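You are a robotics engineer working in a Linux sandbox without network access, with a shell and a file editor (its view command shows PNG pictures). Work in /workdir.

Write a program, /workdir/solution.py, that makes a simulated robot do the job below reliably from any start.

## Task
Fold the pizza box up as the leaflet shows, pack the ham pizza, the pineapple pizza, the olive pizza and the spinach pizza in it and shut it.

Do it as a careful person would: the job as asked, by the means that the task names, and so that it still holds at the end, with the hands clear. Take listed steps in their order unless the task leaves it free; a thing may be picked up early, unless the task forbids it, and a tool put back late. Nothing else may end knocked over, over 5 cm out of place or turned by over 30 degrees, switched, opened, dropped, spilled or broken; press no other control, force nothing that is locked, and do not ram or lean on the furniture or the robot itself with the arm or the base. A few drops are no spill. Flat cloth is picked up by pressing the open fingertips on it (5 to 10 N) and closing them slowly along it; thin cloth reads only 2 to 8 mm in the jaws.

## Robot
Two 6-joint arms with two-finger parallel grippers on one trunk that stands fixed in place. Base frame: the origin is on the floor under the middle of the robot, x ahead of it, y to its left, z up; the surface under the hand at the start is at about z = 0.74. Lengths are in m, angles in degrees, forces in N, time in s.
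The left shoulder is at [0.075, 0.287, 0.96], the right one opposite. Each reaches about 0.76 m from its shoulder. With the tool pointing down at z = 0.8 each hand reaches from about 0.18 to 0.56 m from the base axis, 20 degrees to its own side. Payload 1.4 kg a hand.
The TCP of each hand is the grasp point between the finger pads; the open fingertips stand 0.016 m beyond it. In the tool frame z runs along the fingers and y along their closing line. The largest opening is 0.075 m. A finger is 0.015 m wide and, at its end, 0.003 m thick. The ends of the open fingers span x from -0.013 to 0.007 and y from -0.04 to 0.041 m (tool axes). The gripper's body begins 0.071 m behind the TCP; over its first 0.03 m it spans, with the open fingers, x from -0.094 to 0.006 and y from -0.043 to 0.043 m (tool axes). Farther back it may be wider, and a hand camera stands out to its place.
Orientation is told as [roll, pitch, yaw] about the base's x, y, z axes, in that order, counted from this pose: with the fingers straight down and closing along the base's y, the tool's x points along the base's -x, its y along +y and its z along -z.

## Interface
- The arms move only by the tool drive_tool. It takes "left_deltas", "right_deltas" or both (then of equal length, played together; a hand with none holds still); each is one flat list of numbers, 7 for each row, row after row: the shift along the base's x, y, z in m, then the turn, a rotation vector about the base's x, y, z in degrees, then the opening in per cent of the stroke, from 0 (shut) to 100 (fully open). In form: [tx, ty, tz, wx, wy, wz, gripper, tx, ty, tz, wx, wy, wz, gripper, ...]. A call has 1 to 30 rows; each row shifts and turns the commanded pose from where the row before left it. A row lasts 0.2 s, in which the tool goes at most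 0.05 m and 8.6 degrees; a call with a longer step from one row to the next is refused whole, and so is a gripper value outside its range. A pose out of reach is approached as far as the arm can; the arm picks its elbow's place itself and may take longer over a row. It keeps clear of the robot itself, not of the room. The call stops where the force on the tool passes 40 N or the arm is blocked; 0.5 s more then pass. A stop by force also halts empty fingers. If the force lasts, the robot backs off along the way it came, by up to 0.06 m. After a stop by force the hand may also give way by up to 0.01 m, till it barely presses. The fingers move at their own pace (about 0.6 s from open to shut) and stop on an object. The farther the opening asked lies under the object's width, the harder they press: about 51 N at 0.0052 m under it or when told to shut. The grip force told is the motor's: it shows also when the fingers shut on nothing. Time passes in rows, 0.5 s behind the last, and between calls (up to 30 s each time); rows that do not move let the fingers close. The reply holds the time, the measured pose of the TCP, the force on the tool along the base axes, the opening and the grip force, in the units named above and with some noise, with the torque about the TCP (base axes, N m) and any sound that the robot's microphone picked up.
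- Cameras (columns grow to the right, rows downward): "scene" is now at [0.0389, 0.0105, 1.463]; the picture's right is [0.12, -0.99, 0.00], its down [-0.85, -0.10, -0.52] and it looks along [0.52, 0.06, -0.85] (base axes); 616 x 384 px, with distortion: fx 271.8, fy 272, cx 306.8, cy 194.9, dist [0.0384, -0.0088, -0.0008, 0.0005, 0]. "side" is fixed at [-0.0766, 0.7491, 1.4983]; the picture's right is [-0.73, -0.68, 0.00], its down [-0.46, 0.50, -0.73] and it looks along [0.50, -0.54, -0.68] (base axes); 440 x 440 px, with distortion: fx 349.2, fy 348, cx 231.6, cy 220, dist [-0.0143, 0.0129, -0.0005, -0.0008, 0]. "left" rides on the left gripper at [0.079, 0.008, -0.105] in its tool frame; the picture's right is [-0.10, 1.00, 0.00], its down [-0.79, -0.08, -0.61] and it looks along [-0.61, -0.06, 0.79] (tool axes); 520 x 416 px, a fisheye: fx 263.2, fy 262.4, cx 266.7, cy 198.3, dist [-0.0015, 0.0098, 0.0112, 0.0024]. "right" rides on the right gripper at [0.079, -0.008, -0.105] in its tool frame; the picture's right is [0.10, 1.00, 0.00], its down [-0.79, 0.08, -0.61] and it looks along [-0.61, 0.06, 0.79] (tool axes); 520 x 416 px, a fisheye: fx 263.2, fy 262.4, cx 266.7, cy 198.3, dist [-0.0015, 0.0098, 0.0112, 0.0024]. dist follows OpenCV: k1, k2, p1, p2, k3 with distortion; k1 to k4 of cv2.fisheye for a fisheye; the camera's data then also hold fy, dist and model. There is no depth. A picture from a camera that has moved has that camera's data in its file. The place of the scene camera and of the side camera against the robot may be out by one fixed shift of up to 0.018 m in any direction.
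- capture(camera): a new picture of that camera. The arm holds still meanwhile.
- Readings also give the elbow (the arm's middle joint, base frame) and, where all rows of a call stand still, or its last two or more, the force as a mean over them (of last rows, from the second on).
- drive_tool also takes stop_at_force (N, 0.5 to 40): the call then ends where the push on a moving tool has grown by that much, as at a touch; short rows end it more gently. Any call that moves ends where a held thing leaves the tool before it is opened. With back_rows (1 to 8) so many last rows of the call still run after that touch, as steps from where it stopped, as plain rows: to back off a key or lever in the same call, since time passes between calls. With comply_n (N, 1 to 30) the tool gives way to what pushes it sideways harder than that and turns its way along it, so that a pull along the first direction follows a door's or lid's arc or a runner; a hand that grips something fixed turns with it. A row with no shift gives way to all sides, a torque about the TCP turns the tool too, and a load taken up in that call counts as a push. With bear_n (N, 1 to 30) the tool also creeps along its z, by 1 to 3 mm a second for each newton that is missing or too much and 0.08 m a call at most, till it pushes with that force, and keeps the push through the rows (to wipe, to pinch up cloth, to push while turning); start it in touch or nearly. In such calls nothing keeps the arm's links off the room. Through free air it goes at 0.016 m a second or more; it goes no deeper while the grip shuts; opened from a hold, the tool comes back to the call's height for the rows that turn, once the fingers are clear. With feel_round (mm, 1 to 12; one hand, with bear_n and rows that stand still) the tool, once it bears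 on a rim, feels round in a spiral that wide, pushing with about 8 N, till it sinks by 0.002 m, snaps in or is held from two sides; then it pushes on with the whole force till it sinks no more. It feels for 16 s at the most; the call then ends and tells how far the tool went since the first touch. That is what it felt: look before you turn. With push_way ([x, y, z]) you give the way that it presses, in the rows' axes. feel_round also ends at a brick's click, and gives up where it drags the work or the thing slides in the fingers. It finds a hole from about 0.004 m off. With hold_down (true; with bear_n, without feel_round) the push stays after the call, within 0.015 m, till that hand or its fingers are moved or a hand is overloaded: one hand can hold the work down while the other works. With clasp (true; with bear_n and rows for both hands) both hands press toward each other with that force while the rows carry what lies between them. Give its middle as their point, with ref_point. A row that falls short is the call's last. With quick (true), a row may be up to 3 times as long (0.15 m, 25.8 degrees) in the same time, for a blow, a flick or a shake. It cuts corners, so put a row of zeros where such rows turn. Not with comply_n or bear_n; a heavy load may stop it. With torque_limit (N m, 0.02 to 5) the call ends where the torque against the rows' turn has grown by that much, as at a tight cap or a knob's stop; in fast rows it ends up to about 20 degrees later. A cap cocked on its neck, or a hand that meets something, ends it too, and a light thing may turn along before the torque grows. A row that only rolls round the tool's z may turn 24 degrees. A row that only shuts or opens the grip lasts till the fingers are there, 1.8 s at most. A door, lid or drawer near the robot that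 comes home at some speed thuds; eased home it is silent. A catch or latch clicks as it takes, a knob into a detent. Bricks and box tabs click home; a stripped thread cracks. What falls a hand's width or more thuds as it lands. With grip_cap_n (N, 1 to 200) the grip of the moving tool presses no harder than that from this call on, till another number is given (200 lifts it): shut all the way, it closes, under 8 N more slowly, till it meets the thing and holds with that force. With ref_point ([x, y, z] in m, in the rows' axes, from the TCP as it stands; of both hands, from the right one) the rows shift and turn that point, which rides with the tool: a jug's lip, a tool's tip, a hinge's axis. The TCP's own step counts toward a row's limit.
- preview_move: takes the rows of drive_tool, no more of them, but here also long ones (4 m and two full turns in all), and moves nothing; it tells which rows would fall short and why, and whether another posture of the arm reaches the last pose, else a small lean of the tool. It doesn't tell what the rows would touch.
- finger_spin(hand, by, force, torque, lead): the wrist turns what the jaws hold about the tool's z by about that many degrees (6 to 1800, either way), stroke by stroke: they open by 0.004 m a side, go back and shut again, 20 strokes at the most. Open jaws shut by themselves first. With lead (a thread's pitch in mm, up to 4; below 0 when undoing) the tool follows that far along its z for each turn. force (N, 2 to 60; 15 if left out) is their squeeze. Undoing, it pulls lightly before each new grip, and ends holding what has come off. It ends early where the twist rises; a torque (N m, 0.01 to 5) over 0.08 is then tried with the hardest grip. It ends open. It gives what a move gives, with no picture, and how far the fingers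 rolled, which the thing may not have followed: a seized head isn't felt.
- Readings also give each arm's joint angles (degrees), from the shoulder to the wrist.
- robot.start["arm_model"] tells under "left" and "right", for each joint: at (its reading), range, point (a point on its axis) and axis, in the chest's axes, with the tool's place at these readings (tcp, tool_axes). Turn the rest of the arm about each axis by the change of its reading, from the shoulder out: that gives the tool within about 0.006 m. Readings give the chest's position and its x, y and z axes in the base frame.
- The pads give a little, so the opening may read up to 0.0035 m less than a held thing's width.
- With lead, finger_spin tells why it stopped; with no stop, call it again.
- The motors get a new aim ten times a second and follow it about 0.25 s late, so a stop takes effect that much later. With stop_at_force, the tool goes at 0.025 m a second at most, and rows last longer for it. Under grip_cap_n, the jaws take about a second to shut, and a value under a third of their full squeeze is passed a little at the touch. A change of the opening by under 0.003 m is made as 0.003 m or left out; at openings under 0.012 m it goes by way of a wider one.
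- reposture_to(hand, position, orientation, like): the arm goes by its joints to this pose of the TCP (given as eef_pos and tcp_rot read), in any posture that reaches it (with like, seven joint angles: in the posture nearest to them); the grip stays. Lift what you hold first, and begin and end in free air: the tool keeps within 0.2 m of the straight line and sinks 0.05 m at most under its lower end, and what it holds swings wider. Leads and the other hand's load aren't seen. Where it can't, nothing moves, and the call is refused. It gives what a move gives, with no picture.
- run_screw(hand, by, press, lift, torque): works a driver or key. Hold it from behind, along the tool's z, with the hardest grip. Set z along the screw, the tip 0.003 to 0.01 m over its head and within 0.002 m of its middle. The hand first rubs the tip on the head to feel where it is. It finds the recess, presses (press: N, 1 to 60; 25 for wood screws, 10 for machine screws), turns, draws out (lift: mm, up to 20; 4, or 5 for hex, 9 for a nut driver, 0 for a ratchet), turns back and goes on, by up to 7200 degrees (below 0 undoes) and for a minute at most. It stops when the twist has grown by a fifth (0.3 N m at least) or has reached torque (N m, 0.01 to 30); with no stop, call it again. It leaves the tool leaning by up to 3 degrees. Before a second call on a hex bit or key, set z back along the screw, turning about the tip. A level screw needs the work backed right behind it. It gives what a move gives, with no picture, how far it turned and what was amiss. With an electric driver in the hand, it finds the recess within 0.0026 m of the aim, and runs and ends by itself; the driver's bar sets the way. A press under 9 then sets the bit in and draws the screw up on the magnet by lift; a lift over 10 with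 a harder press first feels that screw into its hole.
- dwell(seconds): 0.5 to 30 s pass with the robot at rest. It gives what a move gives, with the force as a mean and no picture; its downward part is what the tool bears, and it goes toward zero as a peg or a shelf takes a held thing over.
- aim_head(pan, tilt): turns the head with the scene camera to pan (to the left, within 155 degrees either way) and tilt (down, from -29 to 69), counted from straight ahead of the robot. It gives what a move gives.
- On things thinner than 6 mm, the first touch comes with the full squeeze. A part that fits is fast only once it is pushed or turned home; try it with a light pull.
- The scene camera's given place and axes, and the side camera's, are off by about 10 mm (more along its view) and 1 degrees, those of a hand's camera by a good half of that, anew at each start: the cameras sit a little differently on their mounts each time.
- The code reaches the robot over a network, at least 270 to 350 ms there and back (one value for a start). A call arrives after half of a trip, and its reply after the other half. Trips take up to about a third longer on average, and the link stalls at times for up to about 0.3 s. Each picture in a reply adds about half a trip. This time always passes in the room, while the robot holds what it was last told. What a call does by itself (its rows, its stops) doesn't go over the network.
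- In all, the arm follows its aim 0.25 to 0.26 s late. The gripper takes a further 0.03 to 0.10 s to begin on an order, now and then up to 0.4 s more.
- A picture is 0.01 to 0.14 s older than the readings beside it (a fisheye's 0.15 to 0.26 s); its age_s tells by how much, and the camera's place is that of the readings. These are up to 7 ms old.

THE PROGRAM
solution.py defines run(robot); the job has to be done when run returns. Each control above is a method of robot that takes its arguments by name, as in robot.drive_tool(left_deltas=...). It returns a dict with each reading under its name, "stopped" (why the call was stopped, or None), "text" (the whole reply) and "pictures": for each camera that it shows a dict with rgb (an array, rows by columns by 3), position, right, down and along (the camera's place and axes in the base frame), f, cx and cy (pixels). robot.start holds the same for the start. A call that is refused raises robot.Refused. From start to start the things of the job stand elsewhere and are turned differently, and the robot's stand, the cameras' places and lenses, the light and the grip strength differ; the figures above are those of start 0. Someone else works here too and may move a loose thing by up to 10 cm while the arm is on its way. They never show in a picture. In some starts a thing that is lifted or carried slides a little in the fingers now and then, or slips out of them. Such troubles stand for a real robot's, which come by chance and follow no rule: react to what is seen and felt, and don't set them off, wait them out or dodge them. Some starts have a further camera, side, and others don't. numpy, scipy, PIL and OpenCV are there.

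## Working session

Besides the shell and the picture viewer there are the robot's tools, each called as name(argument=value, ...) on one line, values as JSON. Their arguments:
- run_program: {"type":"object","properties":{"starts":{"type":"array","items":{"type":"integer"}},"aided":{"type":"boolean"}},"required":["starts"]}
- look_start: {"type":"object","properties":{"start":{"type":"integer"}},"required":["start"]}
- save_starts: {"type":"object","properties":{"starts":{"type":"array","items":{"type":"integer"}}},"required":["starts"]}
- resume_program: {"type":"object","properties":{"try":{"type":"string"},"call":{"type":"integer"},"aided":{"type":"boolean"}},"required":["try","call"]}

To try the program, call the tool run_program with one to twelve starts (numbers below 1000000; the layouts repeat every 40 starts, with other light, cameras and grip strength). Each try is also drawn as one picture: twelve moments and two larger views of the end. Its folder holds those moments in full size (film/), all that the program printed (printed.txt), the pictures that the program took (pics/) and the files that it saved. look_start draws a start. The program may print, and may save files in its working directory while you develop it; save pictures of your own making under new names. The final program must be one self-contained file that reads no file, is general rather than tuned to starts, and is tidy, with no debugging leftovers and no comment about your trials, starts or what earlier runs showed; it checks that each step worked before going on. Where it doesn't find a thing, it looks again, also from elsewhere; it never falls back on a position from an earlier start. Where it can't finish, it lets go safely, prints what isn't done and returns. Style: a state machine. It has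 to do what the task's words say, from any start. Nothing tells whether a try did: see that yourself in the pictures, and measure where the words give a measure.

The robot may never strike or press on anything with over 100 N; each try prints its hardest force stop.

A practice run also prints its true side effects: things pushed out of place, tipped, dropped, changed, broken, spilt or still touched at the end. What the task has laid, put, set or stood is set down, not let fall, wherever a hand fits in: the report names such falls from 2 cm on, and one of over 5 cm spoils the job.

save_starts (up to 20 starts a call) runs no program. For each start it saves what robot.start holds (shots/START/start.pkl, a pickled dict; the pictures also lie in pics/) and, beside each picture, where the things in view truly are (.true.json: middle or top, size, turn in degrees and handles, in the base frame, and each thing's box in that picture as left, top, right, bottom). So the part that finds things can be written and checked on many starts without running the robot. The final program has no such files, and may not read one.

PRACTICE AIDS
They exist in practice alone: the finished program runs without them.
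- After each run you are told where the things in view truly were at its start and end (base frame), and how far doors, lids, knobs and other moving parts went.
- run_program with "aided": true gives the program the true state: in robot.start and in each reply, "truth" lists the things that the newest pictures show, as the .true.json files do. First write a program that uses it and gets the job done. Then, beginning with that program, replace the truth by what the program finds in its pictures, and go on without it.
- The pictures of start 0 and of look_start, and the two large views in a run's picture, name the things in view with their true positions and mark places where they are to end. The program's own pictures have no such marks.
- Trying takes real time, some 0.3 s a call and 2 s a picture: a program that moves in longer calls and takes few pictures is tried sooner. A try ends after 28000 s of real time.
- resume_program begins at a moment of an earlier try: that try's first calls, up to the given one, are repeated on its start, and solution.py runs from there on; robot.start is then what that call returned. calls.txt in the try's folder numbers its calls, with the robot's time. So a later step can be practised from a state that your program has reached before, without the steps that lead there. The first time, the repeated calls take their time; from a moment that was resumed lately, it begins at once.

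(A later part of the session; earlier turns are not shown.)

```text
truly, at the end (base frame, m): pizza box middle [0.293, 0.25, 0.741], turned -96.0 degrees; ham pizza middle [0.468, -0.015, 0.759], turned 41.0 degrees; pizza box inside top [0.295, 0.25, 0.743], turned -96.0 degrees; pineapple pizza middle [0.401, -0.075, 0.759], turned 111.0 degrees; olive pizza middle [0.528, -0.083, 0.759], turned -179.0 degrees; spinach pizza middle [0.46, -0.142, 0.759], turned -109.0 degrees; pizza box front wall middle [0.18, 0.262, 0.741], turned to -0.0 degrees (shut 90.0, open 0.0); pizza box right side middle [0.28, 0.132, 0.741], turned to 0.0 degrees (shut 90.0, open 0.0); pizza box back wall middle [0.406, 0.237, 0.741], turned to -0.0 degrees (shut 90.0, open 0.0); pizza box left side middle [0.306, 0.367, 0.741], turned to 0.0 degrees (shut 90.0, open 0.0); pizza box wall top middle [0.153, 0.265, 0.741], turned to -0.0 degrees (shut 90.0, open 0.0); pizza box right front ear middle [0.166, 0.145, 0.741], turned to -0.0 degrees (shut 90.0, open 0.0); pizza box right back ear middle [0.392, 0.12, 0.741], turned to 0.0 degrees (shut 90.0, open 0.0); pizza box inner wall middle [0.127, 0.268, 0.741], turned to -0.0 degrees (shut 90.0, open 0.0); pizza box left front ear middle [0.192, 0.38, 0.741], turned to -0.0 degrees (shut 90.0, open 0.0); pizza box left back ear middle [0.418, 0.355, 0.741], turned to 0.0 degrees (shut 90.0, open 0.0)
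truly, parts that move: pizza box back wall turns from 90 (shut) to 0 (open) degrees: -0 at the start, -0 to -0 on the way, -0 at the end; pizza box right side turns from 90 (shut) to 0 (open) degrees: 0 at the start, 0 to 0 on the way, 0 at the end; pizza box right back ear turns from 90 (shut) to 0 (open) degrees: 0 at the start, 0 to 0 on the way, 0 at the end; pizza box left side turns from 90 (shut) to 0 (open) degrees: 0 at the start, 0 to 0 on the way, 0 at the end; pizza box front wall turns from 90 (shut) to 0 (open) degrees: -0 at the start, -0 to -0 on the way, -0 at the end; pizza box left back ear turns from 90 (shut) to 0 (open) degrees: 0 at the start, 0 to 0 on the way, 0 at the end; pizza box right front ear turns from 90 (shut) to 0 (open) degrees: -0 at the start, -0 to -0 on the way, -0 at the end; pizza box lid turns from 90 (shut) to 0 (open) degrees: 0 at the start, 0 to 0 on the way, 0 at the end
SURVEY 39s [293 250 -6] 
Traceback (most recent call last):
  File "solution.py", line 1752, in run
    job.run()
    ~~~~~~~^^
  File "solution.py", line 1325, in run
    self.step()
    ~~~~~~~~~^^
  File "solution.py", line 1739, in step
    old = s.state; super().step(); tr = s.truth()
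                   ~~~~~~~~~~~~^^
  File "solution.py", line 1332, in step
    self.state = getattr(self, self.state.name.lower())()
                 ~~~~~~~~~~~~~~~~~~~~~~~~~~~~~~~~~~~~~~^^
  File "solution.py", line 1423, in sides
    self.fold(side_walls(LEFT))
    ~~~~~~~~~^^^^^^^^^^^^^^^^^^
  File "solution.py", line 1396, in fold
    self.look(self.left, flap.views(), flap.panel, self.angles(self.belief[flap.panel]))
                                                   ~~~~~~~~~~~^^^^^^^^^^^^^^^^^^^^^^^^^
  File "solution.py", line 1689, in angles
    def angles(s, v, old=None): return ' '.join('%s=%d' % (AB[n], round(a)) for k, (n, a) in enumerate(zip(NAMES[1:], v[3:])) if abs(a - (0 if old is None else old[3 + k])) > 1.6)
                                                                                                                      ~^^^^
IndexError: invalid index to scalar variable.

start 18: the program crashed; ended at 49 s after 24 calls; force stops 0; side effects: none; picture: runs/071_start18/film.png
truly, at the start (base frame, m): pizza box middle [0.393, 0.075, 0.741], turned -92.0 degrees; ham pizza middle [0.483, -0.153, 0.759], turned -2.0 degrees; pizza box inside top [0.395, 0.075, 0.743], turned -92.0 degrees; pineapple pizza middle [0.394, -0.15, 0.759], turned 68.0 degrees; olive pizza middle [0.48, -0.242, 0.759], turned 138.0 degrees; spinach pizza middle [0.391, -0.239, 0.759], turned -152.0 degrees; pizza box wall top middle [0.252, 0.079, 0.741], turned to -0.0 degrees (shut 90.0, open 0.0); pizza box front wall middle [0.28, 0.078, 0.741], turned to -0.0 degrees (shut 90.0, open 0.0); pizza box inner wall middle [0.225, 0.08, 0.741], turned to 0.0 degrees (shut 90.0, open 0.0); pizza box right front ear middle [0.275, -0.04, 0.741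], turned to -0.0 degrees (shut 90.0, open 0.0); small beech board middle [0.437, -0.196, 0.745], turned -2.0 degrees; pizza box left front ear middle [0.281, 0.196, 0.741], turned to -0.0 degrees (shut 90.0, open 0.0); pizza box right side middle [0.39, -0.043, 0.741], turned to 0.0 degrees (shut 90.0, open 0.0); pizza box left side middle [0.396, 0.193, 0.741], turned to 0.0 degrees (shut 90.0, open 0.0); pizza box back wall middle [0.506, 0.072, 0.741], turned to -0.0 degrees (shut 90.0, open 0.0); pizza box right back ear middle [0.502, -0.046, 0.741], turned to 0.0 degrees (shut 90.0, open 0.0)
truly, at the end (base frame, m): pizza box middle [0.393, 0.075, 0.741], turned -92.0 degrees; ham pizza middle [0.483, -0.153, 0.759], turned -2.0 degrees; pizza box inside top [0.395, 0.075, 0.743], turned -92.0 degrees; pineapple pizza middle [0.394, -0.15, 0.759], turned 68.0 degrees; olive pizza middle [0.48, -0.242, 0.759], turned 138.0 degrees; spinach pizza middle [0.391, -0.239, 0.759], turned -152.0 degrees; pizza box front wall middle [0.28, 0.078, 0.741], turned to -0.0 degrees (shut 90.0, open 0.0); pizza box left side middle [0.396, 0.193, 0.741], turned to 0.0 degrees (shut 90.0, open 0.0); pizza box right side middle [0.39, -0.043, 0.741], turned to 0.0 degrees (shut 90.0, open 0.0); pizza box wall top middle [0.252, 0.079, 0.741], turned to -0.0 degrees (shut 90.0, open 0.0); pizza box back wall middle [0.506, 0.072, 0.741], turned to -0.0 degrees (shut 90.0, open 0.0); pizza box inner wall middle [0.225, 0.08, 0.741], turned to 0.0 degrees (shut 90.0, open 0.0); pizza box left front ear middle [0.281, 0.196, 0.741], turned to -0.0 degrees (shut 90.0, open 0.0); pizza box right front ear middle [0.275, -0.04, 0.741], turned to -0.0 degrees (shut 90.0, open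 0.0); pizza box left back ear middle [0.509, 0.19, 0.741], turned to 0.0 degrees (shut 90.0, open 0.0); pizza box right back ear middle [0.502, -0.046, 0.741], turned to 0.0 degrees (shut 90.0, open 0.0)
truly, parts that move: pizza box wall top turns from 90 (shut) to 0 (open) degrees: -0 at the start, -0 to -0 on the way, -0 at the end; pizza box front wall turns from 90 (shut) to 0 (open) degrees: -0 at the start, -0 to -0 on the way, -0 at the end; pizza box inner wall turns from 90 (shut) to 0 (open) degrees: 0 at the start, 0 to 0 on the way, 0 at the end; pizza box right front ear turns from 90 (shut) to 0 (open) degrees: -0 at the start, -0 to -0 on the way, -0 at the end; pizza box left front ear turns from 90 (shut) to 0 (open) degrees: -0 at the start, -0 to -0 on the way, -0 at the end; pizza box right side turns from 90 (shut) to 0 (open) degrees: 0 at the start, 0 to 0 on the way, 0 at the end; pizza box left side turns from 90 (shut) to 0 (open) degrees: 0 at the start, 0 to 0 on the way, 0 at the end; pizza box back wall turns from 90 (shut) to 0 (open) degrees: -0 at the start, -0 to -0 on the way, -0 at the end
SURVEY 45s [393 75 -2] 
Traceback (most recent call last):
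  File "solution.py", line 1752, in run
    job.run()
    ~~~~~~~^^
  File "solution.py", line 1325, in run
    self.step()
    ~~~~~~~~~^^
  File "solution.py", line 1739, in step
    old = s.state; super().step(); tr = s.truth()
                   ~~~~~~~~~~~~^^
  File "solution.py", line 1332, in step
    self.state = getattr(self, self.state.name.lower())()
                 ~~~~~~~~~~~~~~~~~~~~~~~~~~~~~~~~~~~~~~^^
  File "solution.py", line 1423, in sides
    self.fold(side_walls(LEFT))
    ~~~~~~~~~^^^^^^^^^^^^^^^^^^
  File "solution.py", line 1396, in fold
    self.look(self.left, flap.views(), flap.panel, self.angles(self.belief[flap.panel]))
                                                   ~~~~~~~~~~~^^^^^^^^^^^^^^^^^^^^^^^^^
  File "solution.py", line 1689, in angles
    def angles(s, v, old=None): return ' '.join('%s=%d' % (AB[n], round(a)) for k, (n, a) in enumerate(zip(NAMES[1:], v[3:])) if abs(a - (0 if old is None else old[3 + k])) > 1.6)
                                                                                                                      ~^^^^
IndexError: invalid index to scalar variable.

start 26: the program crashed; ended at 45 s after 24 calls; force stops 0; side effects: none; picture: runs/071_start26/film.png
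truly, at the start (base frame, m): pizza box middle [0.379, 0.2, 0.741], turned -106.0 degrees; ham pizza middle [0.477, -0.109, 0.759], turned 102.0 degrees; pizza box inside top [0.381, 0.199, 0.743], turned -106.0 degrees; pineapple pizza middle [0.495, -0.197, 0.759], turned 172.0 degrees; olive pizza middle [0.565, -0.091, 0.759], turned -118.0 degrees; spinach pizza middle [0.583, -0.179, 0.759], turned -48.0 degrees; pizza box right side middle [0.347, 0.086, 0.741], turned to 0.0 degrees (shut 90.0, open 0.0); pizza box right front ear middle [0.237, 0.118, 0.741], turned to -0.0 degrees (shut 90.0, open 0.0); pizza box front wall middle [0.27, 0.231, 0.741], turned to -0.0 degrees (shut 90.0, open 0.0); pizza box wall top middle [0.244, 0.238, 0.741], turned to -0.0 degrees (shut 90.0, open 0.0); pizza box inner wall middle [0.218, 0.245, 0.741], turned to -0.0 degrees (shut 90.0, open 0.0); pizza box right back ear middle [0.456, 0.056, 0.741], turned to 0.0 degrees (shut 90.0, open 0.0); pizza box back wall middle [0.488, 0.169, 0.741], turned to -0.0 degrees (shut 90.0, open 0.0); pizza box left side middle [0.411, 0.314, 0.741], turned to 0.0 degrees (shut 90.0, open 0.0); pizza box left front ear middle [0.301, 0.345, 0.741], turned to -0.0 degrees (shut 90.0, open 0.0); pizza box left back ear middle [0.52, 0.283, 0.741], turned to 0.0 degrees (shut 90.0, open 0.0)
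truly, at the end (base frame, m): pizza box middle [0.379, 0.2, 0.741], turned -106.0 degrees; ham pizza middle [0.477, -0.109, 0.759], turned 102.0 degrees; pizza box inside top [0.381, 0.199, 0.743], turned -106.0 degrees; pineapple pizza middle [0.495, -0.197, 0.759], turned 172.0 degrees; olive pizza middle [0.565, -0.091, 0.759], turned -118.0 degrees; spinach pizza middle [0.583, -0.179, 0.759], turned -48.0 degrees; pizza box back wall middle [0.488, 0.169, 0.741], turned to -0.0 degrees (shut 90.0, open 0.0); pizza box left side middle [0.411, 0.314, 0.741], turned to 0.0 degrees (shut 90.0, open 0.0); pizza box front wall middle [0.27, 0.231, 0.741], turned to -0.0 degrees (shut 90.0, open 0.0); pizza box right side middle [0.347, 0.086, 0.741], turned to 0.0 degrees (shut 90.0, open 0.0); pizza box left back ear middle [0.52, 0.283, 0.741], turned to 0.0 degrees (shut 90.0, open 0.0); pizza box wall top middle [0.244, 0.238, 0.741], turned to -0.0 degrees (shut 90.0, open 0.0); pizza box left front ear middle [0.301, 0.345, 0.741], turned to -0.0 degrees (shut 90.0, open 0.0); pizza box right back ear middle [0.456, 0.056, 0.741], turned to 0.0 degrees (shut 90.0, open 0.0); pizza box inner wall middle [0.218, 0.245, 0.741], turned to -0.0 degrees (shut 90.0, open 0.0); pizza box right front ear middle [0.237, 0.118, 0.741], turned to -0.0 degrees (shut 90.0, open 0.0)
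truly, parts that move: pizza box right side turns from 90 (shut) to 0 (open) degrees: 0 at the start, 0 to 0 on the way, 0 at the end; pizza box right front ear turns from 90 (shut) to 0 (open) degrees: -0 at the start, -0 to -0 on the way, -0 at the end; pizza box front wall turns from 90 (shut) to 0 (open) degrees: -0 at the start, -0 to -0 on the way, -0 at the end; pizza box wall top turns from 90 (shut) to 0 (open) degrees: -0 at the start, -0 to -0 on the way, -0 at the end; pizza box inner wall turns from 90 (shut) to 0 (open) degrees: -0 at the start, -0 to -0 on the way, -0 at the end; pizza box right back ear turns from 90 (shut) to 0 (open) degrees: 0 at the start, 0 to 0 on the way, 0 at the end; pizza box back wall turns from 90 (shut) to 0 (open) degrees: -0 at the start, -0 to -0 on the way, -0 at the end; pizza box left side turns from 90 (shut) to 0 (open) degrees: 0 at the start, 0 to 0 on the way, 0 at the end
SURVEY 41s [379 200 -16] 
Traceback (most recent call last):
  File "solution.py", line 1752, in run
    job.run()
    ~~~~~~~^^
  File "solution.py", line 1325, in run
    self.step()
    ~~~~~~~~~^^
  File "solution.py", line 1739, in step
    old = s.state; super().step(); tr = s.truth()
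                   ~~~~~~~~~~~~^^
  File "solution.py", line 1332, in step
    self.state = getattr(self, self.state.name.lower())()
                 ~~~~~~~~~~~~~~~~~~~~~~~~~~~~~~~~~~~~~~^^
  File "solution.py", line 1423, in sides
    self.fold(side_walls(LEFT))
    ~~~~~~~~~^^^^^^^^^^^^^^^^^^
  File "solution.py", line 1396, in fold
    self.look(self.left, flap.views(), flap.panel, self.angles(self.belief[flap.panel]))
                                                   ~~~~~~~~~~~^^^^^^^^^^^^^^^^^^^^^^^^^
  File "solution.py", line 1689, in angles
    def angles(s, v, old=None): return ' '.join('%s=%d' % (AB[n], round(a)) for k, (n, a) in enumerate(zip(NAMES[1:], v[3:])) if abs(a - (0 if old is None else old[3 + k])) > 1.6)
                                                                                                                      ~^^^^
IndexError: invalid index to scalar variable.

start 33: the program crashed; ended at 46 s after 24 calls; force stops 0; side effects: none; picture: runs/071_start33/film.png
truly, at the start (base frame, m): pizza box middle [0.349, 0.211, 0.741], turned -90.0 degrees; ham pizza middle [0.31, -0.027, 0.759], turned 91.0 degrees; pizza box inside top [0.351, 0.211, 0.743], turned -90.0 degrees; pineapple pizza middle [0.312, -0.117, 0.759], turned 161.0 degrees; olive pizza middle [0.4, -0.025, 0.759], turned -129.0 degrees; spinach pizza middle [0.402, -0.115, 0.759], turned -59.0 degrees; small beech board middle [0.356, -0.071, 0.745], turned 91.0 degrees; pizza box front wall middle [0.236, 0.212, 0.741], turned to -0.0 degrees (shut 90.0, open 0.0); pizza box left side middle [0.349, 0.33, 0.741], turned to 0.0 degrees (shut 90.0, open 0.0); pizza box wall top middle [0.208, 0.212, 0.741], turned to -0.0 degrees (shut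 90.0, open 0.0); pizza box right side middle [0.349, 0.093, 0.741], turned to 0.0 degrees (shut 90.0, open 0.0); pizza box back wall middle [0.462, 0.211, 0.741], turned to -0.0 degrees (shut 90.0, open 0.0); pizza box left front ear middle [0.234, 0.33, 0.741], turned to -0.0 degrees (shut 90.0, open 0.0); pizza box inner wall middle [0.182, 0.212, 0.741], turned to 0.0 degrees (shut 90.0, open 0.0); pizza box right front ear middle [0.234, 0.094, 0.741], turned to -0.0 degrees (shut 90.0, open 0.0); pizza box left back ear middle [0.462, 0.329, 0.741], turned to 0.0 degrees (shut 90.0, open 0.0)
truly, at the end (base frame, m): pizza box middle [0.349, 0.211, 0.741], turned -90.0 degrees; ham pizza middle [0.31, -0.027, 0.759], turned 91.0 degrees; pizza box inside top [0.351, 0.211, 0.743], turned -90.0 degrees; pineapple pizza middle [0.312, -0.117, 0.759], turned 161.0 degrees; olive pizza middle [0.4, -0.025, 0.759], turned -129.0 degrees; spinach pizza middle [0.402, -0.115, 0.759], turned -59.0 degrees; pizza box left side middle [0.349, 0.33, 0.741], turned to 0.0 degrees (shut 90.0, open 0.0); pizza box back wall middle [0.462, 0.211, 0.741], turned to -0.0 degrees (shut 90.0, open 0.0); pizza box front wall middle [0.236, 0.212, 0.741], turned to -0.0 degrees (shut 90.0, open 0.0); pizza box right side middle [0.349, 0.093, 0.741], turned to 0.0 degrees (shut 90.0, open 0.0); pizza box wall top middle [0.208, 0.212, 0.741], turned to -0.0 degrees (shut 90.0, open 0.0); pizza box left back ear middle [0.462, 0.329, 0.741], turned to 0.0 degrees (shut 90.0, open 0.0); pizza box left front ear middle [0.234, 0.33, 0.741], turned to -0.0 degrees (shut 90.0, open 0.0); pizza box inner wall middle [0.182, 0.212, 0.741], turned to 0.0 degrees (shut 90.0, open 0.0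); pizza box right back ear middle [0.462, 0.093, 0.741], turned to 0.0 degrees (shut 90.0, open 0.0); pizza box right front ear middle [0.234, 0.094, 0.741], turned to -0.0 degrees (shut 90.0, open 0.0)
truly, parts that move: pizza box front wall turns from 90 (shut) to 0 (open) degrees: -0 at the start, -0 to -0 on the way, -0 at the end; pizza box left side turns from 90 (shut) to 0 (open) degrees: 0 at the start, 0 to 0 on the way, 0 at the end; pizza box wall top turns from 90 (shut) to 0 (open) degrees: -0 at the start, -0 to -0 on the way, -0 at the end; pizza box right side turns from 90 (shut) to 0 (open) degrees: 0 at the start, 0 to 0 on the way, 0 at the end; pizza box back wall turns from 90 (shut) to 0 (open) degrees: -0 at the start, -0 to -0 on the way, -0 at the end; pizza box left front ear turns from 90 (shut) to 0 (open) degrees: -0 at the start, -0 to -0 on the way, -0 at the end; pizza box inner wall turns from 90 (shut) to 0 (open) degrees: 0 at the start, 0 to 0 on the way, 0 at the end; pizza box right front ear turns from 90 (shut) to 0 (open) degrees: -0 at the start, -0 to -0 on the way, -0 at the end
SURVEY 42s [349 211 0] 
Traceback (most recent call last):
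  File "solution.py", line 1752, in run
    job.run()
    ~~~~~~~^^
  File "solution.py", line 1325, in run
    self.step()
    ~~~~~~~~~^^
  File "solution.py", line 1739, in step
    old = s.state; super().step(); tr = s.truth()
                   ~~~~~~~~~~~~^^
  File "solution.py", line 1332, in step
    self.state = getattr(self, self.state.name.lower())()
                 ~~~~~~~~~~~~~~~~~~~~~~~~~~~~~~~~~~~~~~^^
  File "solution.py", line 1423, in sides
    self.fold(side_walls(LEFT))
    ~~~~~~~~~^^^^^^^^^^^^^^^^^^
  File "solution.py", line 1396, in fold
    self.look(self.left, flap.views(), flap.panel, self.angles(self.belief[flap.panel]))
                                                   ~~~~~~~~~~~^^^^^^^^^^^^^^^^^^^^^^^^^
  File "solution.py", line 1689, in angles
    def angles(s, v, old=None): return ' '.join('%s=%d' % (AB[n], round(a)) for k, (n, a) in enumerate(zip(NAMES[1:], v[3:])) if abs(a - (0 if old is None else old[3 + k])) > 1.6)
                                                                                                                      ~^^^^
IndexError: invalid index to scalar variable.

start 5: the program crashed; ended at 46 s after 24 calls; force stops 0; side effects: none; picture: runs/071_start5/film.png
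truly, at the start (base frame, m): pizza box middle [0.323, 0.174, 0.741], turned -99.0 degrees; ham pizza middle [0.399, -0.183, 0.759], turned -102.0 degrees; pizza box inside top [0.325, 0.173, 0.743], turned -99.0 degrees; pineapple pizza middle [0.418, -0.095, 0.759], turned -32.0 degrees; olive pizza middle [0.311, -0.165, 0.759], turned 38.0 degrees; spinach pizza middle [0.33, -0.077, 0.759], turned 108.0 degrees; small beech board middle [0.365, -0.13, 0.745], turned -102.0 degrees; pizza box back wall middle [0.435, 0.156, 0.741], turned to -0.0 degrees (shut 90.0, open 0.0); pizza box left side middle [0.342, 0.29, 0.741], turned to 0.0 degrees (shut 90.0, open 0.0); pizza box left back ear middle [0.453, 0.272, 0.741], turned to 0.0 degrees (shut 90.0, open 0.0); pizza box right side middle [0.304, 0.057, 0.741], turned to 0.0 degrees (shut 90.0, open 0.0); pizza box front wall middle [0.211, 0.192, 0.741], turned to -0.0 degrees (shut 90.0, open 0.0); pizza box right back ear middle [0.416, 0.039, 0.741], turned to 0.0 degrees (shut 90.0, open 0.0); pizza box wall top middle [0.184, 0.196, 0.741], turned to -0.0 degrees (shut 90.0, open 0.0); pizza box left front ear middle [0.229, 0.309, 0.741], turned to -0.0 degrees (shut 90.0, open 0.0); pizza box right front ear middle [0.191, 0.076, 0.741], turned to -0.0 degrees (shut 90.0, open 0.0)
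truly, at the end (base frame, m): pizza box middle [0.323, 0.174, 0.741], turned -99.0 degrees; ham pizza middle [0.399, -0.183, 0.759], turned -102.0 degrees; pizza box inside top [0.325, 0.173, 0.743], turned -99.0 degrees; pineapple pizza middle [0.418, -0.095, 0.759], turned -32.0 degrees; olive pizza middle [0.311, -0.165, 0.759], turned 38.0 degrees; spinach pizza middle [0.33, -0.077, 0.759], turned 108.0 degrees; pizza box front wall middle [0.211, 0.192, 0.741], turned to -0.0 degrees (shut 90.0, open 0.0); pizza box left side middle [0.342, 0.29, 0.741], turned to 0.0 degrees (shut 90.0, open 0.0); pizza box wall top middle [0.184, 0.196, 0.741], turned to -0.0 degrees (shut 90.0, open 0.0); pizza box right side middle [0.304, 0.057, 0.741], turned to 0.0 degrees (shut 90.0, open 0.0); pizza box back wall middle [0.435, 0.156, 0.741], turned to -0.0 degrees (shut 90.0, open 0.0); pizza box left front ear middle [0.229, 0.309, 0.741], turned to -0.0 degrees (shut 90.0, open 0.0); pizza box inner wall middle [0.158, 0.2, 0.741], turned to -0.0 degrees (shut 90.0, open 0.0); pizza box right front ear middle [0.191, 0.076, 0.741], turned to -0.0 degrees (shut 90.0, open 0.0); pizza box left back ear middle [0.453, 0.272, 0.741], turned to 0.0 degrees (shut 90.0, open 0.0); pizza box right back ear middle [0.416, 0.039, 0.741], turned to 0.0 degrees (shut 90.0, open 0.0)
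truly, parts that move: pizza box back wall turns from 90 (shut) to 0 (open) degrees: -0 at the start, -0 to -0 on the way, -0 at the end; pizza box left side turns from 90 (shut) to 0 (open) degrees: 0 at the start, 0 to 0 on the way, 0 at the end; pizza box left back ear turns from 90 (shut) to 0 (open) degrees: 0 at the start, 0 to 0 on the way, 0 at the end; pizza box right side turns from 90 (shut) to 0 (open) degrees: 0 at the start, 0 to 0 on the way, 0 at the end; pizza box front wall turns from 90 (shut) to 0 (open) degrees: -0 at the start, -0 to -0 on the way, -0 at the end; pizza box right back ear turns from 90 (shut) to 0 (open) degrees: 0 at the start, 0 to 0 on the way, 0 at the end; pizza box wall top turns from 90 (shut) to 0 (open) degrees: -0 at the start, -0 to -0 on the way, -0 at the end; pizza box left front ear turns from 90 (shut) to 0 (open) degrees: -0 at the start, -0 to -0 on the way, -0 at the end
SURVEY 41s [323 174 -9] 
Traceback (most recent call last):
  File "solution.py", line 1752, in run
    job.run()
    ~~~~~~~^^
  File "solution.py", line 1325, in run
    self.step()
    ~~~~~~~~~^^
  File "solution.py", line 1739, in step
    old = s.state; super().step(); tr = s.truth()
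                   ~~~~~~~~~~~~^^
  File "solution.py", line 1332, in step
    self.state = getattr(self, self.state.name.lower())()
                 ~~~~~~~~~~~~~~~~~~~~~~~~~~~~~~~~~~~~~~^^
  File "solution.py", line 1423, in sides
    self.fold(side_walls(LEFT))
    ~~~~~~~~~^^^^^^^^^^^^^^^^^^
  File "solution.py", line 1396, in fold
    self.look(self.left, flap.views(), flap.panel, self.angles(self.belief[flap.panel]))
                                                   ~~~~~~~~~~~^^^^^^^^^^^^^^^^^^^^^^^^^
  File "solution.py", line 1689, in angles
    def angles(s, v, old=None): return ' '.join('%s=%d' % (AB[n], round(a)) for k, (n, a) in enumerate(zip(NAMES[1:], v[3:])) if abs(a - (0 if old is None else old[3 + k])) > 1.6)
                                                                                                                      ~^^^^
IndexError: invalid index to scalar variable.

start 9: the program crashed; ended at 47 s after 24 calls; force stops 0; side effects: none; picture: runs/071_start9/film.png
truly, at the start (base frame, m): pizza box middle [0.292, 0.205, 0.741], turned -104.0 degrees; ham pizza middle [0.495, -0.084, 0.759], turned 3.0 degrees; pizza box inside top [0.294, 0.205, 0.743], turned -104.0 degrees; pineapple pizza middle [0.405, -0.09, 0.759], turned 73.0 degrees; olive pizza middle [0.501, -0.174, 0.759], turned 143.0 degrees; spinach pizza middle [0.411, -0.18, 0.759], turned -147.0 degrees; pizza box right side middle [0.264, 0.09, 0.741], turned to 0.0 degrees (shut 90.0, open 0.0); pizza box back wall middle [0.402, 0.178, 0.741], turned to -0.0 degrees (shut 90.0, open 0.0); pizza box front wall middle [0.182, 0.232, 0.741], turned to -0.0 degrees (shut 90.0, open 0.0); small beech board middle [0.453, -0.132, 0.745],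 turned 3.0 degrees; pizza box right back ear middle [0.374, 0.064, 0.741], turned to 0.0 degrees (shut 90.0, open 0.0); pizza box wall top middle [0.156, 0.238, 0.741], turned to -0.0 degrees (shut 90.0, open 0.0); pizza box right front ear middle [0.153, 0.118, 0.741], turned to -0.0 degrees (shut 90.0, open 0.0); pizza box left side middle [0.32, 0.32, 0.741], turned to 0.0 degrees (shut 90.0, open 0.0); pizza box inner wall middle [0.129, 0.245, 0.741], turned to -0.0 degrees (shut 90.0, open 0.0); pizza box left back ear middle [0.43, 0.293, 0.741], turned to 0.0 degrees (shut 90.0, open 0.0)
truly, at the end (base frame, m): pizza box middle [0.292, 0.205, 0.741], turned -104.0 degrees; ham pizza middle [0.495, -0.084, 0.759], turned 3.0 degrees; pizza box inside top [0.294, 0.205, 0.743], turned -104.0 degrees; pineapple pizza middle [0.405, -0.09, 0.759], turned 73.0 degrees; olive pizza middle [0.501, -0.174, 0.759], turned 143.0 degrees; spinach pizza middle [0.411, -0.18, 0.759], turned -147.0 degrees; pizza box left side middle [0.32, 0.32, 0.741], turned to 0.0 degrees (shut 90.0, open 0.0); pizza box front wall middle [0.182, 0.232, 0.741], turned to -0.0 degrees (shut 90.0, open 0.0); pizza box back wall middle [0.402, 0.178, 0.741], turned to -0.0 degrees (shut 90.0, open 0.0); pizza box right side middle [0.264, 0.09, 0.741], turned to 0.0 degrees (shut 90.0, open 0.0); pizza box wall top middle [0.156, 0.238, 0.741], turned to -0.0 degrees (shut 90.0, open 0.0); pizza box left front ear middle [0.209, 0.347, 0.741], turned to -0.0 degrees (shut 90.0, open 0.0); pizza box left back ear middle [0.43, 0.293, 0.741], turned to 0.0 degrees (shut 90.0, open 0.0); pizza box inner wall middle [0.129, 0.245, 0.741], turned to -0.0 degrees (shut 90.0, open 0.0);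 pizza box right front ear middle [0.153, 0.118, 0.741], turned to -0.0 degrees (shut 90.0, open 0.0); pizza box right back ear middle [0.374, 0.064, 0.741], turned to 0.0 degrees (shut 90.0, open 0.0)
truly, parts that move: pizza box right side turns from 90 (shut) to 0 (open) degrees: 0 at the start, 0 to 0 on the way, 0 at the end; pizza box back wall turns from 90 (shut) to 0 (open) degrees: -0 at the start, -0 to -0 on the way, -0 at the end; pizza box front wall turns from 90 (shut) to 0 (open) degrees: -0 at the start, -0 to -0 on the way, -0 at the end; pizza box right back ear turns from 90 (shut) to 0 (open) degrees: 0 at the start, 0 to 0 on the way, 0 at the end; pizza box wall top turns from 90 (shut) to 0 (open) degrees: -0 at the start, -0 to -0 on the way, -0 at the end; pizza box right front ear turns from 90 (shut) to 0 (open) degrees: -0 at the start, -0 to -0 on the way, -0 at the end; pizza box left side turns from 90 (shut) to 0 (open) degrees: 0 at the start, 0 to 0 on the way, 0 at the end; pizza box inner wall turns from 90 (shut) to 0 (open) degrees: -0 at the start, -0 to -0 on the way, -0 at the end
SURVEY 43s [292 205 -14] 
Traceback (most recent call last):
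  File "solution.py", line 1752, in run
    job.run()
    ~~~~~~~^^
  File "solution.py", line 1325, in run
    self.step()
    ~~~~~~~~~^^
  File "solution.py", line 1739, in step
    old = s.state; super().step(); tr = s.truth()
                   ~~~~~~~~~~~~^^
  File "solution.py", line 1332, in step
    self.state = getattr(self, self.state.name.lower())()
                 ~~~~~~~~~~~~~~~~~~~~~~~~~~~~~~~~~~~~~~^^
  File "solution.py", line 1423, in sides
    self.fold(side_walls(LEFT))
    ~~~~~~~~~^^^^^^^^^^^^^^^^^^
  File "solution.py", line 1396, in fold
    self.look(self.left, flap.views(), flap.panel, self.angles(self.belief[flap.panel]))
                                                   ~~~~~~~~~~~^^^^^^^^^^^^^^^^^^^^^^^^^
  File "solution.py", line 1689, in angles
    def angles(s, v, old=None): return ' '.join('%s=%d' % (AB[n], round(a)) for k, (n, a) in enumerate(zip(NAMES[1:], v[3:])) if abs(a - (0 if old is None else old[3 + k])) > 1.6)
                                                                                                                      ~^^^^
IndexError: invalid index to scalar variable.

start 13: the program crashed; ended at 49 s after 24 calls; force stops 0; side effects: none; picture: runs/071_start13/film.png
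truly, at the start (base frame, m): pizza box middle [0.342, 0.167, 0.741], turned -100.0 degrees; ham pizza middle [0.433, -0.068, 0.759], turned -16.0 degrees; pizza box inside top [0.343, 0.167, 0.743], turned -100.0 degrees; pineapple pizza middle [0.347, -0.044, 0.759], turned 54.0 degrees; olive pizza middle [0.409, -0.154, 0.759], turned 124.0 degrees; spinach pizza middle [0.323, -0.13, 0.759], turned -166.0 degrees; pizza box right side middle [0.321, 0.051, 0.741], turned to 0.0 degrees (shut 90.0, open 0.0); small beech board middle [0.378, -0.099, 0.745], turned -16.0 degrees; pizza box front wall middle [0.23, 0.188, 0.741], turned to -0.0 degrees (shut 90.0, open 0.0); pizza box right front ear middle [0.207, 0.072, 0.741], turned to -0.0 degrees (shut 90.0, open 0.0); pizza box back wall middle [0.453, 0.147, 0.741], turned to -0.0 degrees (shut 90.0, open 0.0); pizza box right back ear middle [0.431, 0.031, 0.741], turned to 0.0 degrees (shut 90.0, open 0.0); pizza box wall top middle [0.203, 0.192, 0.741], turned to -0.0 degrees (shut 90.0, open 0.0); pizza box inner wall middle [0.177, 0.197, 0.741], turned to 0.0 degrees (shut 90.0, open 0.0); pizza box left side middle [0.363, 0.283, 0.741], turned to 0.0 degrees (shut 90.0, open 0.0); pizza box left front ear middle [0.25, 0.304, 0.741], turned to -0.0 degrees (shut 90.0, open 0.0)
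truly, at the end (base frame, m): pizza box middle [0.342, 0.167, 0.741], turned -100.0 degrees; ham pizza middle [0.433, -0.068, 0.759], turned -16.0 degrees; pizza box inside top [0.343, 0.167, 0.743], turned -100.0 degrees; pineapple pizza middle [0.347, -0.044, 0.759], turned 54.0 degrees; olive pizza middle [0.409, -0.154, 0.759], turned 124.0 degrees; spinach pizza middle [0.323, -0.13, 0.759], turned -166.0 degrees; pizza box left side middle [0.363, 0.283, 0.741], turned to 0.0 degrees (shut 90.0, open 0.0); pizza box front wall middle [0.23, 0.188, 0.741], turned to -0.0 degrees (shut 90.0, open 0.0); pizza box back wall middle [0.453, 0.147, 0.741], turned to -0.0 degrees (shut 90.0, open 0.0); pizza box right side middle [0.321, 0.051, 0.741], turned to 0.0 degrees (shut 90.0, open 0.0); pizza box wall top middle [0.203, 0.192, 0.741], turned to -0.0 degrees (shut 90.0, open 0.0); pizza box left back ear middle [0.474, 0.263, 0.741], turned to 0.0 degrees (shut 90.0, open 0.0); pizza box left front ear middle [0.25, 0.304, 0.741], turned to -0.0 degrees (shut 90.0, open 0.0); pizza box inner wall middle [0.177, 0.197, 0.741], turned to 0.0 degrees (shut 90.0, open 0.0); pizza box right back ear middle [0.431, 0.031, 0.741], turned to 0.0 degrees (shut 90.0, open 0.0); pizza box right front ear middle [0.207, 0.072, 0.741], turned to -0.0 degrees (shut 90.0, open 0.0)
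truly, parts that move: pizza box right side turns from 90 (shut) to 0 (open) degrees: 0 at the start, 0 to 0 on the way, 0 at the end; pizza box front wall turns from 90 (shut) to 0 (open) degrees: -0 at the start, -0 to -0 on the way, -0 at the end; pizza box right front ear turns from 90 (shut) to 0 (open) degrees: -0 at the start, -0 to -0 on the way, -0 at the end; pizza box back wall turns from 90 (shut) to 0 (open) degrees: -0 at the start, -0 to -0 on the way, -0 at the end; pizza box right back ear turns from 90 (shut) to 0 (open) degrees: 0 at the start, 0 to 0 on the way, 0 at the end; pizza box wall top turns from 90 (shut) to 0 (open) degrees: -0 at the start, -0 to -0 on the way, -0 at the end; pizza box inner wall turns from 90 (shut) to 0 (open) degrees: 0 at the start, 0 to 0 on the way, 0 at the end; pizza box left side turns from 90 (shut) to 0 (open) degrees: 0 at the start, 0 to 0 on the way, 0 at the end
SURVEY 44s [342 167 -10] 
Traceback (most recent call last):
  File "solution.py", line 1752, in run
    job.run()
    ~~~~~~~^^
  File "solution.py", line 1325, in run
    self.step()
    ~~~~~~~~~^^
  File "solution.py", line 1739, in step
    old = s.state; super().step(); tr = s.truth()
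                   ~~~~~~~~~~~~^^
  File "solution.py", line 1332, in step
    self.state = getattr(self, self.state.name.lower())()
                 ~~~~~~~~~~~~~~~~~~~~~~~~~~~~~~~~~~~~~~^^
  File "solution.py", line 1423, in sides
    self.fold(side_walls(LEFT))
    ~~~~~~~~~^^^^^^^^^^^^^^^^^^
  File "solution.py", line 1396, in fold
    self.look(self.left, flap.views(), flap.panel, self.angles(self.belief[flap.panel]))
                                                   ~~~~~~~~~~~^^^^^^^^^^^^^^^^^^^^^^^^^
  File "solution.py", line 1689, in angles
    def angles(s, v, old=None): return ' '.join('%s=%d' % (AB[n], round(a)) for k, (n, a) in enumerate(zip(NAMES[1:], v[3:])) if abs(a - (0 if old is None else old[3 + k])) > 1.6)
                                                                                                                      ~^^^^
IndexError: invalid index to scalar variable.

start 21: the program crashed; ended at 47 s after 24 calls; force stops 0; side effects: none; picture: runs/071_start21/film.png
truly, at the start (base frame, m): pizza box middle [0.322, 0.116, 0.741], turned -98.0 degrees; ham pizza middle [0.356, -0.146, 0.759], turned 121.0 degrees; pizza box inside top [0.324, 0.115, 0.743], turned -98.0 degrees; pineapple pizza middle [0.402, -0.224, 0.759], turned -169.0 degrees; olive pizza middle [0.434, -0.1, 0.759], turned -99.0 degrees; spinach pizza middle [0.48, -0.178, 0.759], turned -29.0 degrees; small beech board middle [0.418, -0.162, 0.745], turned 121.0 degrees; pizza box right side middle [0.306, -0.001, 0.741], turned to 0.0 degrees (shut 90.0, open 0.0); pizza box front wall middle [0.21, 0.131, 0.741], turned to -0.0 degrees (shut 90.0, open 0.0); pizza box back wall middle [0.434, 0.1, 0.741], turned to -0.0 degrees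 (shut 90.0, open 0.0); pizza box left side middle [0.339, 0.233, 0.741], turned to 0.0 degrees (shut 90.0, open 0.0); pizza box wall top middle [0.183, 0.135, 0.741], turned to -0.0 degrees (shut 90.0, open 0.0); pizza box right front ear middle [0.192, 0.015, 0.741], turned to -0.0 degrees (shut 90.0, open 0.0); pizza box right back ear middle [0.417, -0.017, 0.741], turned to 0.0 degrees (shut 90.0, open 0.0); pizza box inner wall middle [0.156, 0.139, 0.741], turned to -0.0 degrees (shut 90.0, open 0.0); pizza box left front ear middle [0.225, 0.248, 0.741], turned to -0.0 degrees (shut 90.0, open 0.0)
truly, at the end (base frame, m): pizza box middle [0.322, 0.116, 0.741], turned -98.0 degrees; ham pizza middle [0.356, -0.146, 0.759], turned 121.0 degrees; pizza box inside top [0.324, 0.115, 0.743], turned -98.0 degrees; pineapple pizza middle [0.402, -0.224, 0.759], turned -169.0 degrees; olive pizza middle [0.434, -0.1, 0.759], turned -99.0 degrees; spinach pizza middle [0.48, -0.178, 0.759], turned -29.0 degrees; pizza box left side middle [0.339, 0.233, 0.741], turned to 0.0 degrees (shut 90.0, open 0.0); pizza box back wall middle [0.434, 0.1, 0.741], turned to -0.0 degrees (shut 90.0, open 0.0); pizza box front wall middle [0.21, 0.131, 0.741], turned to -0.0 degrees (shut 90.0, open 0.0); pizza box right side middle [0.306, -0.001, 0.741], turned to 0.0 degrees (shut 90.0, open 0.0); pizza box wall top middle [0.183, 0.135, 0.741], turned to -0.0 degrees (shut 90.0, open 0.0); pizza box left back ear middle [0.45, 0.217, 0.741], turned to 0.0 degrees (shut 90.0, open 0.0); pizza box left front ear middle [0.225, 0.248, 0.741], turned to -0.0 degrees (shut 90.0, open 0.0); pizza box inner wall middle [0.156, 0.139, 0.741], turned to -0.0 degrees (shut 90.0,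 open 0.0); pizza box right back ear middle [0.417, -0.017, 0.741], turned to 0.0 degrees (shut 90.0, open 0.0); pizza box right front ear middle [0.192, 0.015, 0.741], turned to -0.0 degrees (shut 90.0, open 0.0)
truly, parts that move: pizza box right side turns from 90 (shut) to 0 (open) degrees: 0 at the start, 0 to 0 on the way, 0 at the end; pizza box front wall turns from 90 (shut) to 0 (open) degrees: -0 at the start, -0 to -0 on the way, -0 at the end; pizza box back wall turns from 90 (shut) to 0 (open) degrees: -0 at the start, -0 to -0 on the way, -0 at the end; pizza box left side turns from 90 (shut) to 0 (open) degrees: 0 at the start, 0 to 0 on the way, 0 at the end; pizza box wall top turns from 90 (shut) to 0 (open) degrees: -0 at the start, -0 to -0 on the way, -0 at the end; pizza box right front ear turns from 90 (shut) to 0 (open) degrees: -0 at the start, -0 to -0 on the way, -0 at the end; pizza box right back ear turns from 90 (shut) to 0 (open) degrees: 0 at the start, 0 to 0 on the way, 0 at the end; pizza box inner wall turns from 90 (shut) to 0 (open) degrees: -0 at the start, -0 to -0 on the way, -0 at the end
SURVEY 43s [322 116 -8] 
Traceback (most recent call last):
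  File "solution.py", line 1752, in run
    job.run()
    ~~~~~~~^^
  File "solution.py", line 1325, in run
    self.step()
    ~~~~~~~~~^^
  File "solution.py", line 1739, in step
    old = s.state; super().step(); tr = s.truth()
                   ~~~~~~~~~~~~^^
  File "solution.py", line 1332, in step
    self.state = getattr(self, self.state.name.lower())()
                 ~~~~~~~~~~~~~~~~~~~~~~~~~~~~~~~~~~~~~~^^
  File "solution.py", line 1423, in sides
    self.fold(side_walls(LEFT))
    ~~~~~~~~~^^^^^^^^^^^^^^^^^^
  File "solution.py", line 1396, in fold
    self.look(self.left, flap.views(), flap.panel, self.angles(self.belief[flap.panel]))
                                                   ~~~~~~~~~~~^^^^^^^^^^^^^^^^^^^^^^^^^
  File "solution.py", line 1689, in angles
    def angles(s, v, old=None): return ' '.join('%s=%d' % (AB[n], round(a)) for k, (n, a) in enumerate(zip(NAMES[1:], v[3:])) if abs(a - (0 if old is None else old[3 + k])) > 1.6)
                                                                                                                      ~^^^^
IndexError: invalid index to scalar variable.

start 30: the program crashed; ended at 47 s after 24 calls; force stops 0; side effects: none; picture: runs/071_start30/film.png
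truly, at the start (base frame, m): pizza box middle [0.286, 0.196, 0.741], turned -111.0 degrees; ham pizza middle [0.323, -0.194, 0.759], turned -167.0 degrees; pizza box inside top [0.287, 0.196, 0.743], turned -111.0 degrees; pineapple pizza middle [0.41, -0.173, 0.759], turned -97.0 degrees; olive pizza middle [0.302, -0.106, 0.759], turned -27.0 degrees; spinach pizza middle [0.39, -0.086, 0.759], turned 43.0 degrees; small beech board middle [0.356, -0.14, 0.745], turned -167.0 degrees; pizza box right side middle [0.244, 0.086, 0.741], turned to 0.0 degrees (shut 90.0, open 0.0); pizza box right back ear middle [0.35, 0.046, 0.741], turned to 0.0 degrees (shut 90.0, open 0.0); pizza box right front ear middle [0.137, 0.126, 0.741], turned to -0.0 degrees (shut 90.0, open 0.0); pizza box back wall middle [0.392, 0.156, 0.741], turned to -0.0 degrees (shut 90.0, open 0.0); pizza box front wall middle [0.18, 0.236, 0.741], turned to -0.0 degrees (shut 90.0, open 0.0); pizza box wall top middle [0.154, 0.246, 0.741], turned to -0.0 degrees (shut 90.0, open 0.0); pizza box right lid wing middle [0.458, 0.016, 0.741], turned to 0.0 degrees (shut 90.0, open 0.0); pizza box inner wall middle [0.129, 0.255, 0.741], turned to -0.0 degrees (shut 90.0, open 0.0); napkin middle [0.536, -0.398, 0.759], its own corners [[0.519, -0.476, 0.741], [0.457, -0.378, 0.741], [0.627, -0.301, 0.741], [0.66, -0.479, 0.741]], 32% lying open
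truly, at the end (base frame, m): pizza box middle [0.286, 0.196, 0.741], turned -111.0 degrees; ham pizza middle [0.323, -0.194, 0.759], turned -167.0 degrees; pizza box inside top [0.287, 0.196, 0.743], turned -111.0 degrees; pineapple pizza middle [0.41, -0.173, 0.759], turned -97.0 degrees; olive pizza middle [0.302, -0.106, 0.759], turned -27.0 degrees; spinach pizza middle [0.39, -0.086, 0.759], turned 43.0 degrees; pizza box back wall middle [0.392, 0.156, 0.741], turned to -0.0 degrees (shut 90.0, open 0.0); pizza box left side middle [0.327, 0.307, 0.741], turned to 0.0 degrees (shut 90.0, open 0.0); pizza box front wall middle [0.18, 0.236, 0.741], turned to -0.0 degrees (shut 90.0, open 0.0); pizza box right side middle [0.244, 0.086, 0.741], turned to 0.0 degrees (shut 90.0, open 0.0); pizza box left back ear middle [0.433, 0.267, 0.741], turned to 0.0 degrees (shut 90.0, open 0.0); pizza box wall top middle [0.154, 0.246, 0.741], turned to -0.0 degrees (shut 90.0, open 0.0); pizza box right back ear middle [0.35, 0.046, 0.741], turned to 0.0 degrees (shut 90.0, open 0.0); pizza box left front ear middle [0.22, 0.347, 0.741], turned to -0.0 degrees (shut 90.0, open 0.0); pizza box inner wall middle [0.129, 0.255, 0.741], turned to -0.0 degrees (shut 90.0, open 0.0); pizza box right front ear middle [0.137, 0.126, 0.741], turned to -0.0 degrees (shut 90.0, open 0.0)
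truly, parts that move: pizza box right side turns from 90 (shut) to 0 (open) degrees: 0 at the start, 0 to 0 on the way, 0 at the end; pizza box right back ear turns from 90 (shut) to 0 (open) degrees: 0 at the start, 0 to 0 on the way, 0 at the end; pizza box right front ear turns from 90 (shut) to 0 (open) degrees: -0 at the start, -0 to -0 on the way, -0 at the end; pizza box back wall turns from 90 (shut) to 0 (open) degrees: -0 at the start, -0 to -0 on the way, -0 at the end; pizza box front wall turns from 90 (shut) to 0 (open) degrees: -0 at the start, -0 to -0 on the way, -0 at the end; pizza box wall top turns from 90 (shut) to 0 (open) degrees: -0 at the start, -0 to -0 on the way, -0 at the end; pizza box right lid wing turns from 90 (shut) to 0 (open) degrees: 0 at the start, 0 to 0 on the way, 0 at the end; pizza box inner wall turns from 90 (shut) to 0 (open) degrees: -0 at the start, -0 to -0 on the way, -0 at the end
SURVEY 42s [286 196 -21] 
Traceback (most recent call last):
  File "solution.py", line 1752, in run
    job.run()
    ~~~~~~~^^
  File "solution.py", line 1325, in run
    self.step()
    ~~~~~~~~~^^
  File "solution.py", line 1739, in step
    old = s.state; super().step(); tr = s.truth()
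                   ~~~~~~~~~~~~^^
  File "solution.py", line 1332, in step
    self.state = getattr(self, self.state.name.lower())()
                 ~~~~~~~~~~~~~~~~~~~~~~~~~~~~~~~~~~~~~~^^
  File "solution.py", line 1423, in sides
    self.fold(side_walls(LEFT))
    ~~~~~~~~~^^^^^^^^^^^^^^^^^^
  File "solution.py", line 1396, in fold
    self.look(self.left, flap.views(), flap.panel, self.angles(self.belief[flap.panel]))
                                                   ~~~~~~~~~~~^^^^^^^^^^^^^^^^^^^^^^^^^
  File "solution.py", line 1689, in angles
    def angles(s, v, old=None): return ' '.join('%s=%d' % (AB[n], round(a)) for k, (n, a) in enumerate(zip(NAMES[1:], v[3:])) if abs(a - (0 if old is None else old[3 + k])) > 1.6)
                                                                                                                      ~^^^^
IndexError: invalid index to scalar variable.

start 37: the program crashed; ended at 55 s after 24 calls; force stops 0; side effects: none; picture: runs/071_start37/film.png
truly, at the start (base frame, m): pizza box middle [0.376, 0.083, 0.741], turned -99.0 degrees; ham pizza middle [0.378, -0.239, 0.759], turned -173.0 degrees; pizza box inside top [0.378, 0.083, 0.743], turned -99.0 degrees; pineapple pizza middle [0.467, -0.228, 0.759], turned -103.0 degrees; olive pizza middle [0.366, -0.15, 0.759], turned -33.0 degrees; spinach pizza middle [0.456, -0.138, 0.759], turned 37.0 degrees; pizza box front wall middle [0.264, 0.1, 0.741], turned to -0.0 degrees (shut 90.0, open 0.0); pizza box wall top middle [0.237, 0.104, 0.741], turned to -0.0 degrees (shut 90.0, open 0.0); pizza box inner wall middle [0.21, 0.108, 0.741], turned to 0.0 degrees (shut 90.0, open 0.0); pizza box right front ear middle [0.245, -0.017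, 0.741], turned to -0.0 degrees (shut 90.0, open 0.0); small beech board middle [0.417, -0.189, 0.745], turned -173.0 degrees; pizza box right side middle [0.358, -0.034, 0.741], turned to 0.0 degrees (shut 90.0, open 0.0); pizza box left front ear middle [0.28, 0.217, 0.741], turned to -0.0 degrees (shut 90.0, open 0.0); pizza box left side middle [0.394, 0.2, 0.741], turned to 0.0 degrees (shut 90.0, open 0.0); pizza box back wall middle [0.488, 0.066, 0.741], turned to -0.0 degrees (shut 90.0, open 0.0); pizza box right back ear middle [0.47, -0.051, 0.741], turned to 0.0 degrees (shut 90.0, open 0.0)
truly, at the end (base frame, m): pizza box middle [0.376, 0.083, 0.741], turned -99.0 degrees; ham pizza middle [0.378, -0.239, 0.759], turned -173.0 degrees; pizza box inside top [0.378, 0.083, 0.743], turned -99.0 degrees; pineapple pizza middle [0.467, -0.228, 0.759], turned -103.0 degrees; olive pizza middle [0.366, -0.15, 0.759], turned -33.0 degrees; spinach pizza middle [0.456, -0.138, 0.759], turned 37.0 degrees; pizza box back wall middle [0.488, 0.066, 0.741], turned to -0.0 degrees (shut 90.0, open 0.0); pizza box left back ear middle [0.505, 0.183, 0.741], turned to 0.0 degrees (shut 90.0, open 0.0); pizza box right back ear middle [0.47, -0.051, 0.741], turned to 0.0 degrees (shut 90.0, open 0.0); pizza box lid middle [0.595, 0.05, 0.741], turned to 0.0 degrees (shut 90.0, open 0.0); pizza box left side middle [0.394, 0.2, 0.741], turned to 0.0 degrees (shut 90.0, open 0.0); pizza box right side middle [0.358, -0.034, 0.741], turned to 0.0 degrees (shut 90.0, open 0.0); pizza box left lid wing middle [0.614, 0.156, 0.741], turned to 0.0 degrees (shut 90.0, open 0.0); pizza box right lid wing middle [0.582, -0.058, 0.741], turned to 0.0 degrees (shut 90.0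, open 0.0); pizza box front wall middle [0.264, 0.1, 0.741], turned to -0.0 degrees (shut 90.0, open 0.0); pizza box wall top middle [0.237, 0.104, 0.741], turned to -0.0 degrees (shut 90.0, open 0.0)
truly, parts that move: pizza box front wall turns from 90 (shut) to 0 (open) degrees: -0 at the start, -0 to -0 on the way, -0 at the end; pizza box wall top turns from 90 (shut) to 0 (open) degrees: -0 at the start, -0 to -0 on the way, -0 at the end; pizza box inner wall turns from 90 (shut) to 0 (open) degrees: 0 at the start, 0 to 0 on the way, 0 at the end; pizza box right front ear turns from 90 (shut) to 0 (open) degrees: -0 at the start, -0 to -0 on the way, -0 at the end; pizza box right side turns from 90 (shut) to 0 (open) degrees: 0 at the start, 0 to 0 on the way, 0 at the end; pizza box left front ear turns from 90 (shut) to 0 (open) degrees: -0 at the start, -0 to -0 on the way, -0 at the end; pizza box left side turns from 90 (shut) to 0 (open) degrees: 0 at the start, 0 to 0 on the way, 0 at the end; pizza box back wall turns from 90 (shut) to 0 (open) degrees: -0 at the start, -0 to -0 on the way, -0 at the end
SURVEY 47s [376 83 -9] 
Traceback (most recent call last):
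  File "solution.py", line 1752, in run
    job.run()
    ~~~~~~~^^
  File "solution.py", line 1325, in run
    self.step()
    ~~~~~~~~~^^
  File "solution.py", line 1739, in step
    old = s.state; super().step(); tr = s.truth()
                   ~~~~~~~~~~~~^^
  File "solution.py", line 1332, in step
    self.state = getattr(self, self.state.name.lower())()
                 ~~~~~~~~~~~~~~~~~~~~~~~~~~~~~~~~~~~~~~^^
  File "solution.py", line 1423, in sides
    self.fold(side_walls(LEFT))
    ~~~~~~~~~^^^^^^^^^^^^^^^^^^
  File "solution.py", line 1396, in fold
    self.look(self.left, flap.views(), flap.panel, self.angles(self.belief[flap.panel]))
                                                   ~~~~~~~~~~~^^^^^^^^^^^^^^^^^^^^^^^^^
  File "solution.py", line 1689, in angles
    def angles(s, v, old=None): return ' '.join('%s=%d' % (AB[n], round(a)) for k, (n, a) in enumerate(zip(NAMES[1:], v[3:])) if abs(a - (0 if old is None else old[3 + k])) > 1.6)
                                                                                                                      ~^^^^
IndexError: invalid index to scalar variable.
```

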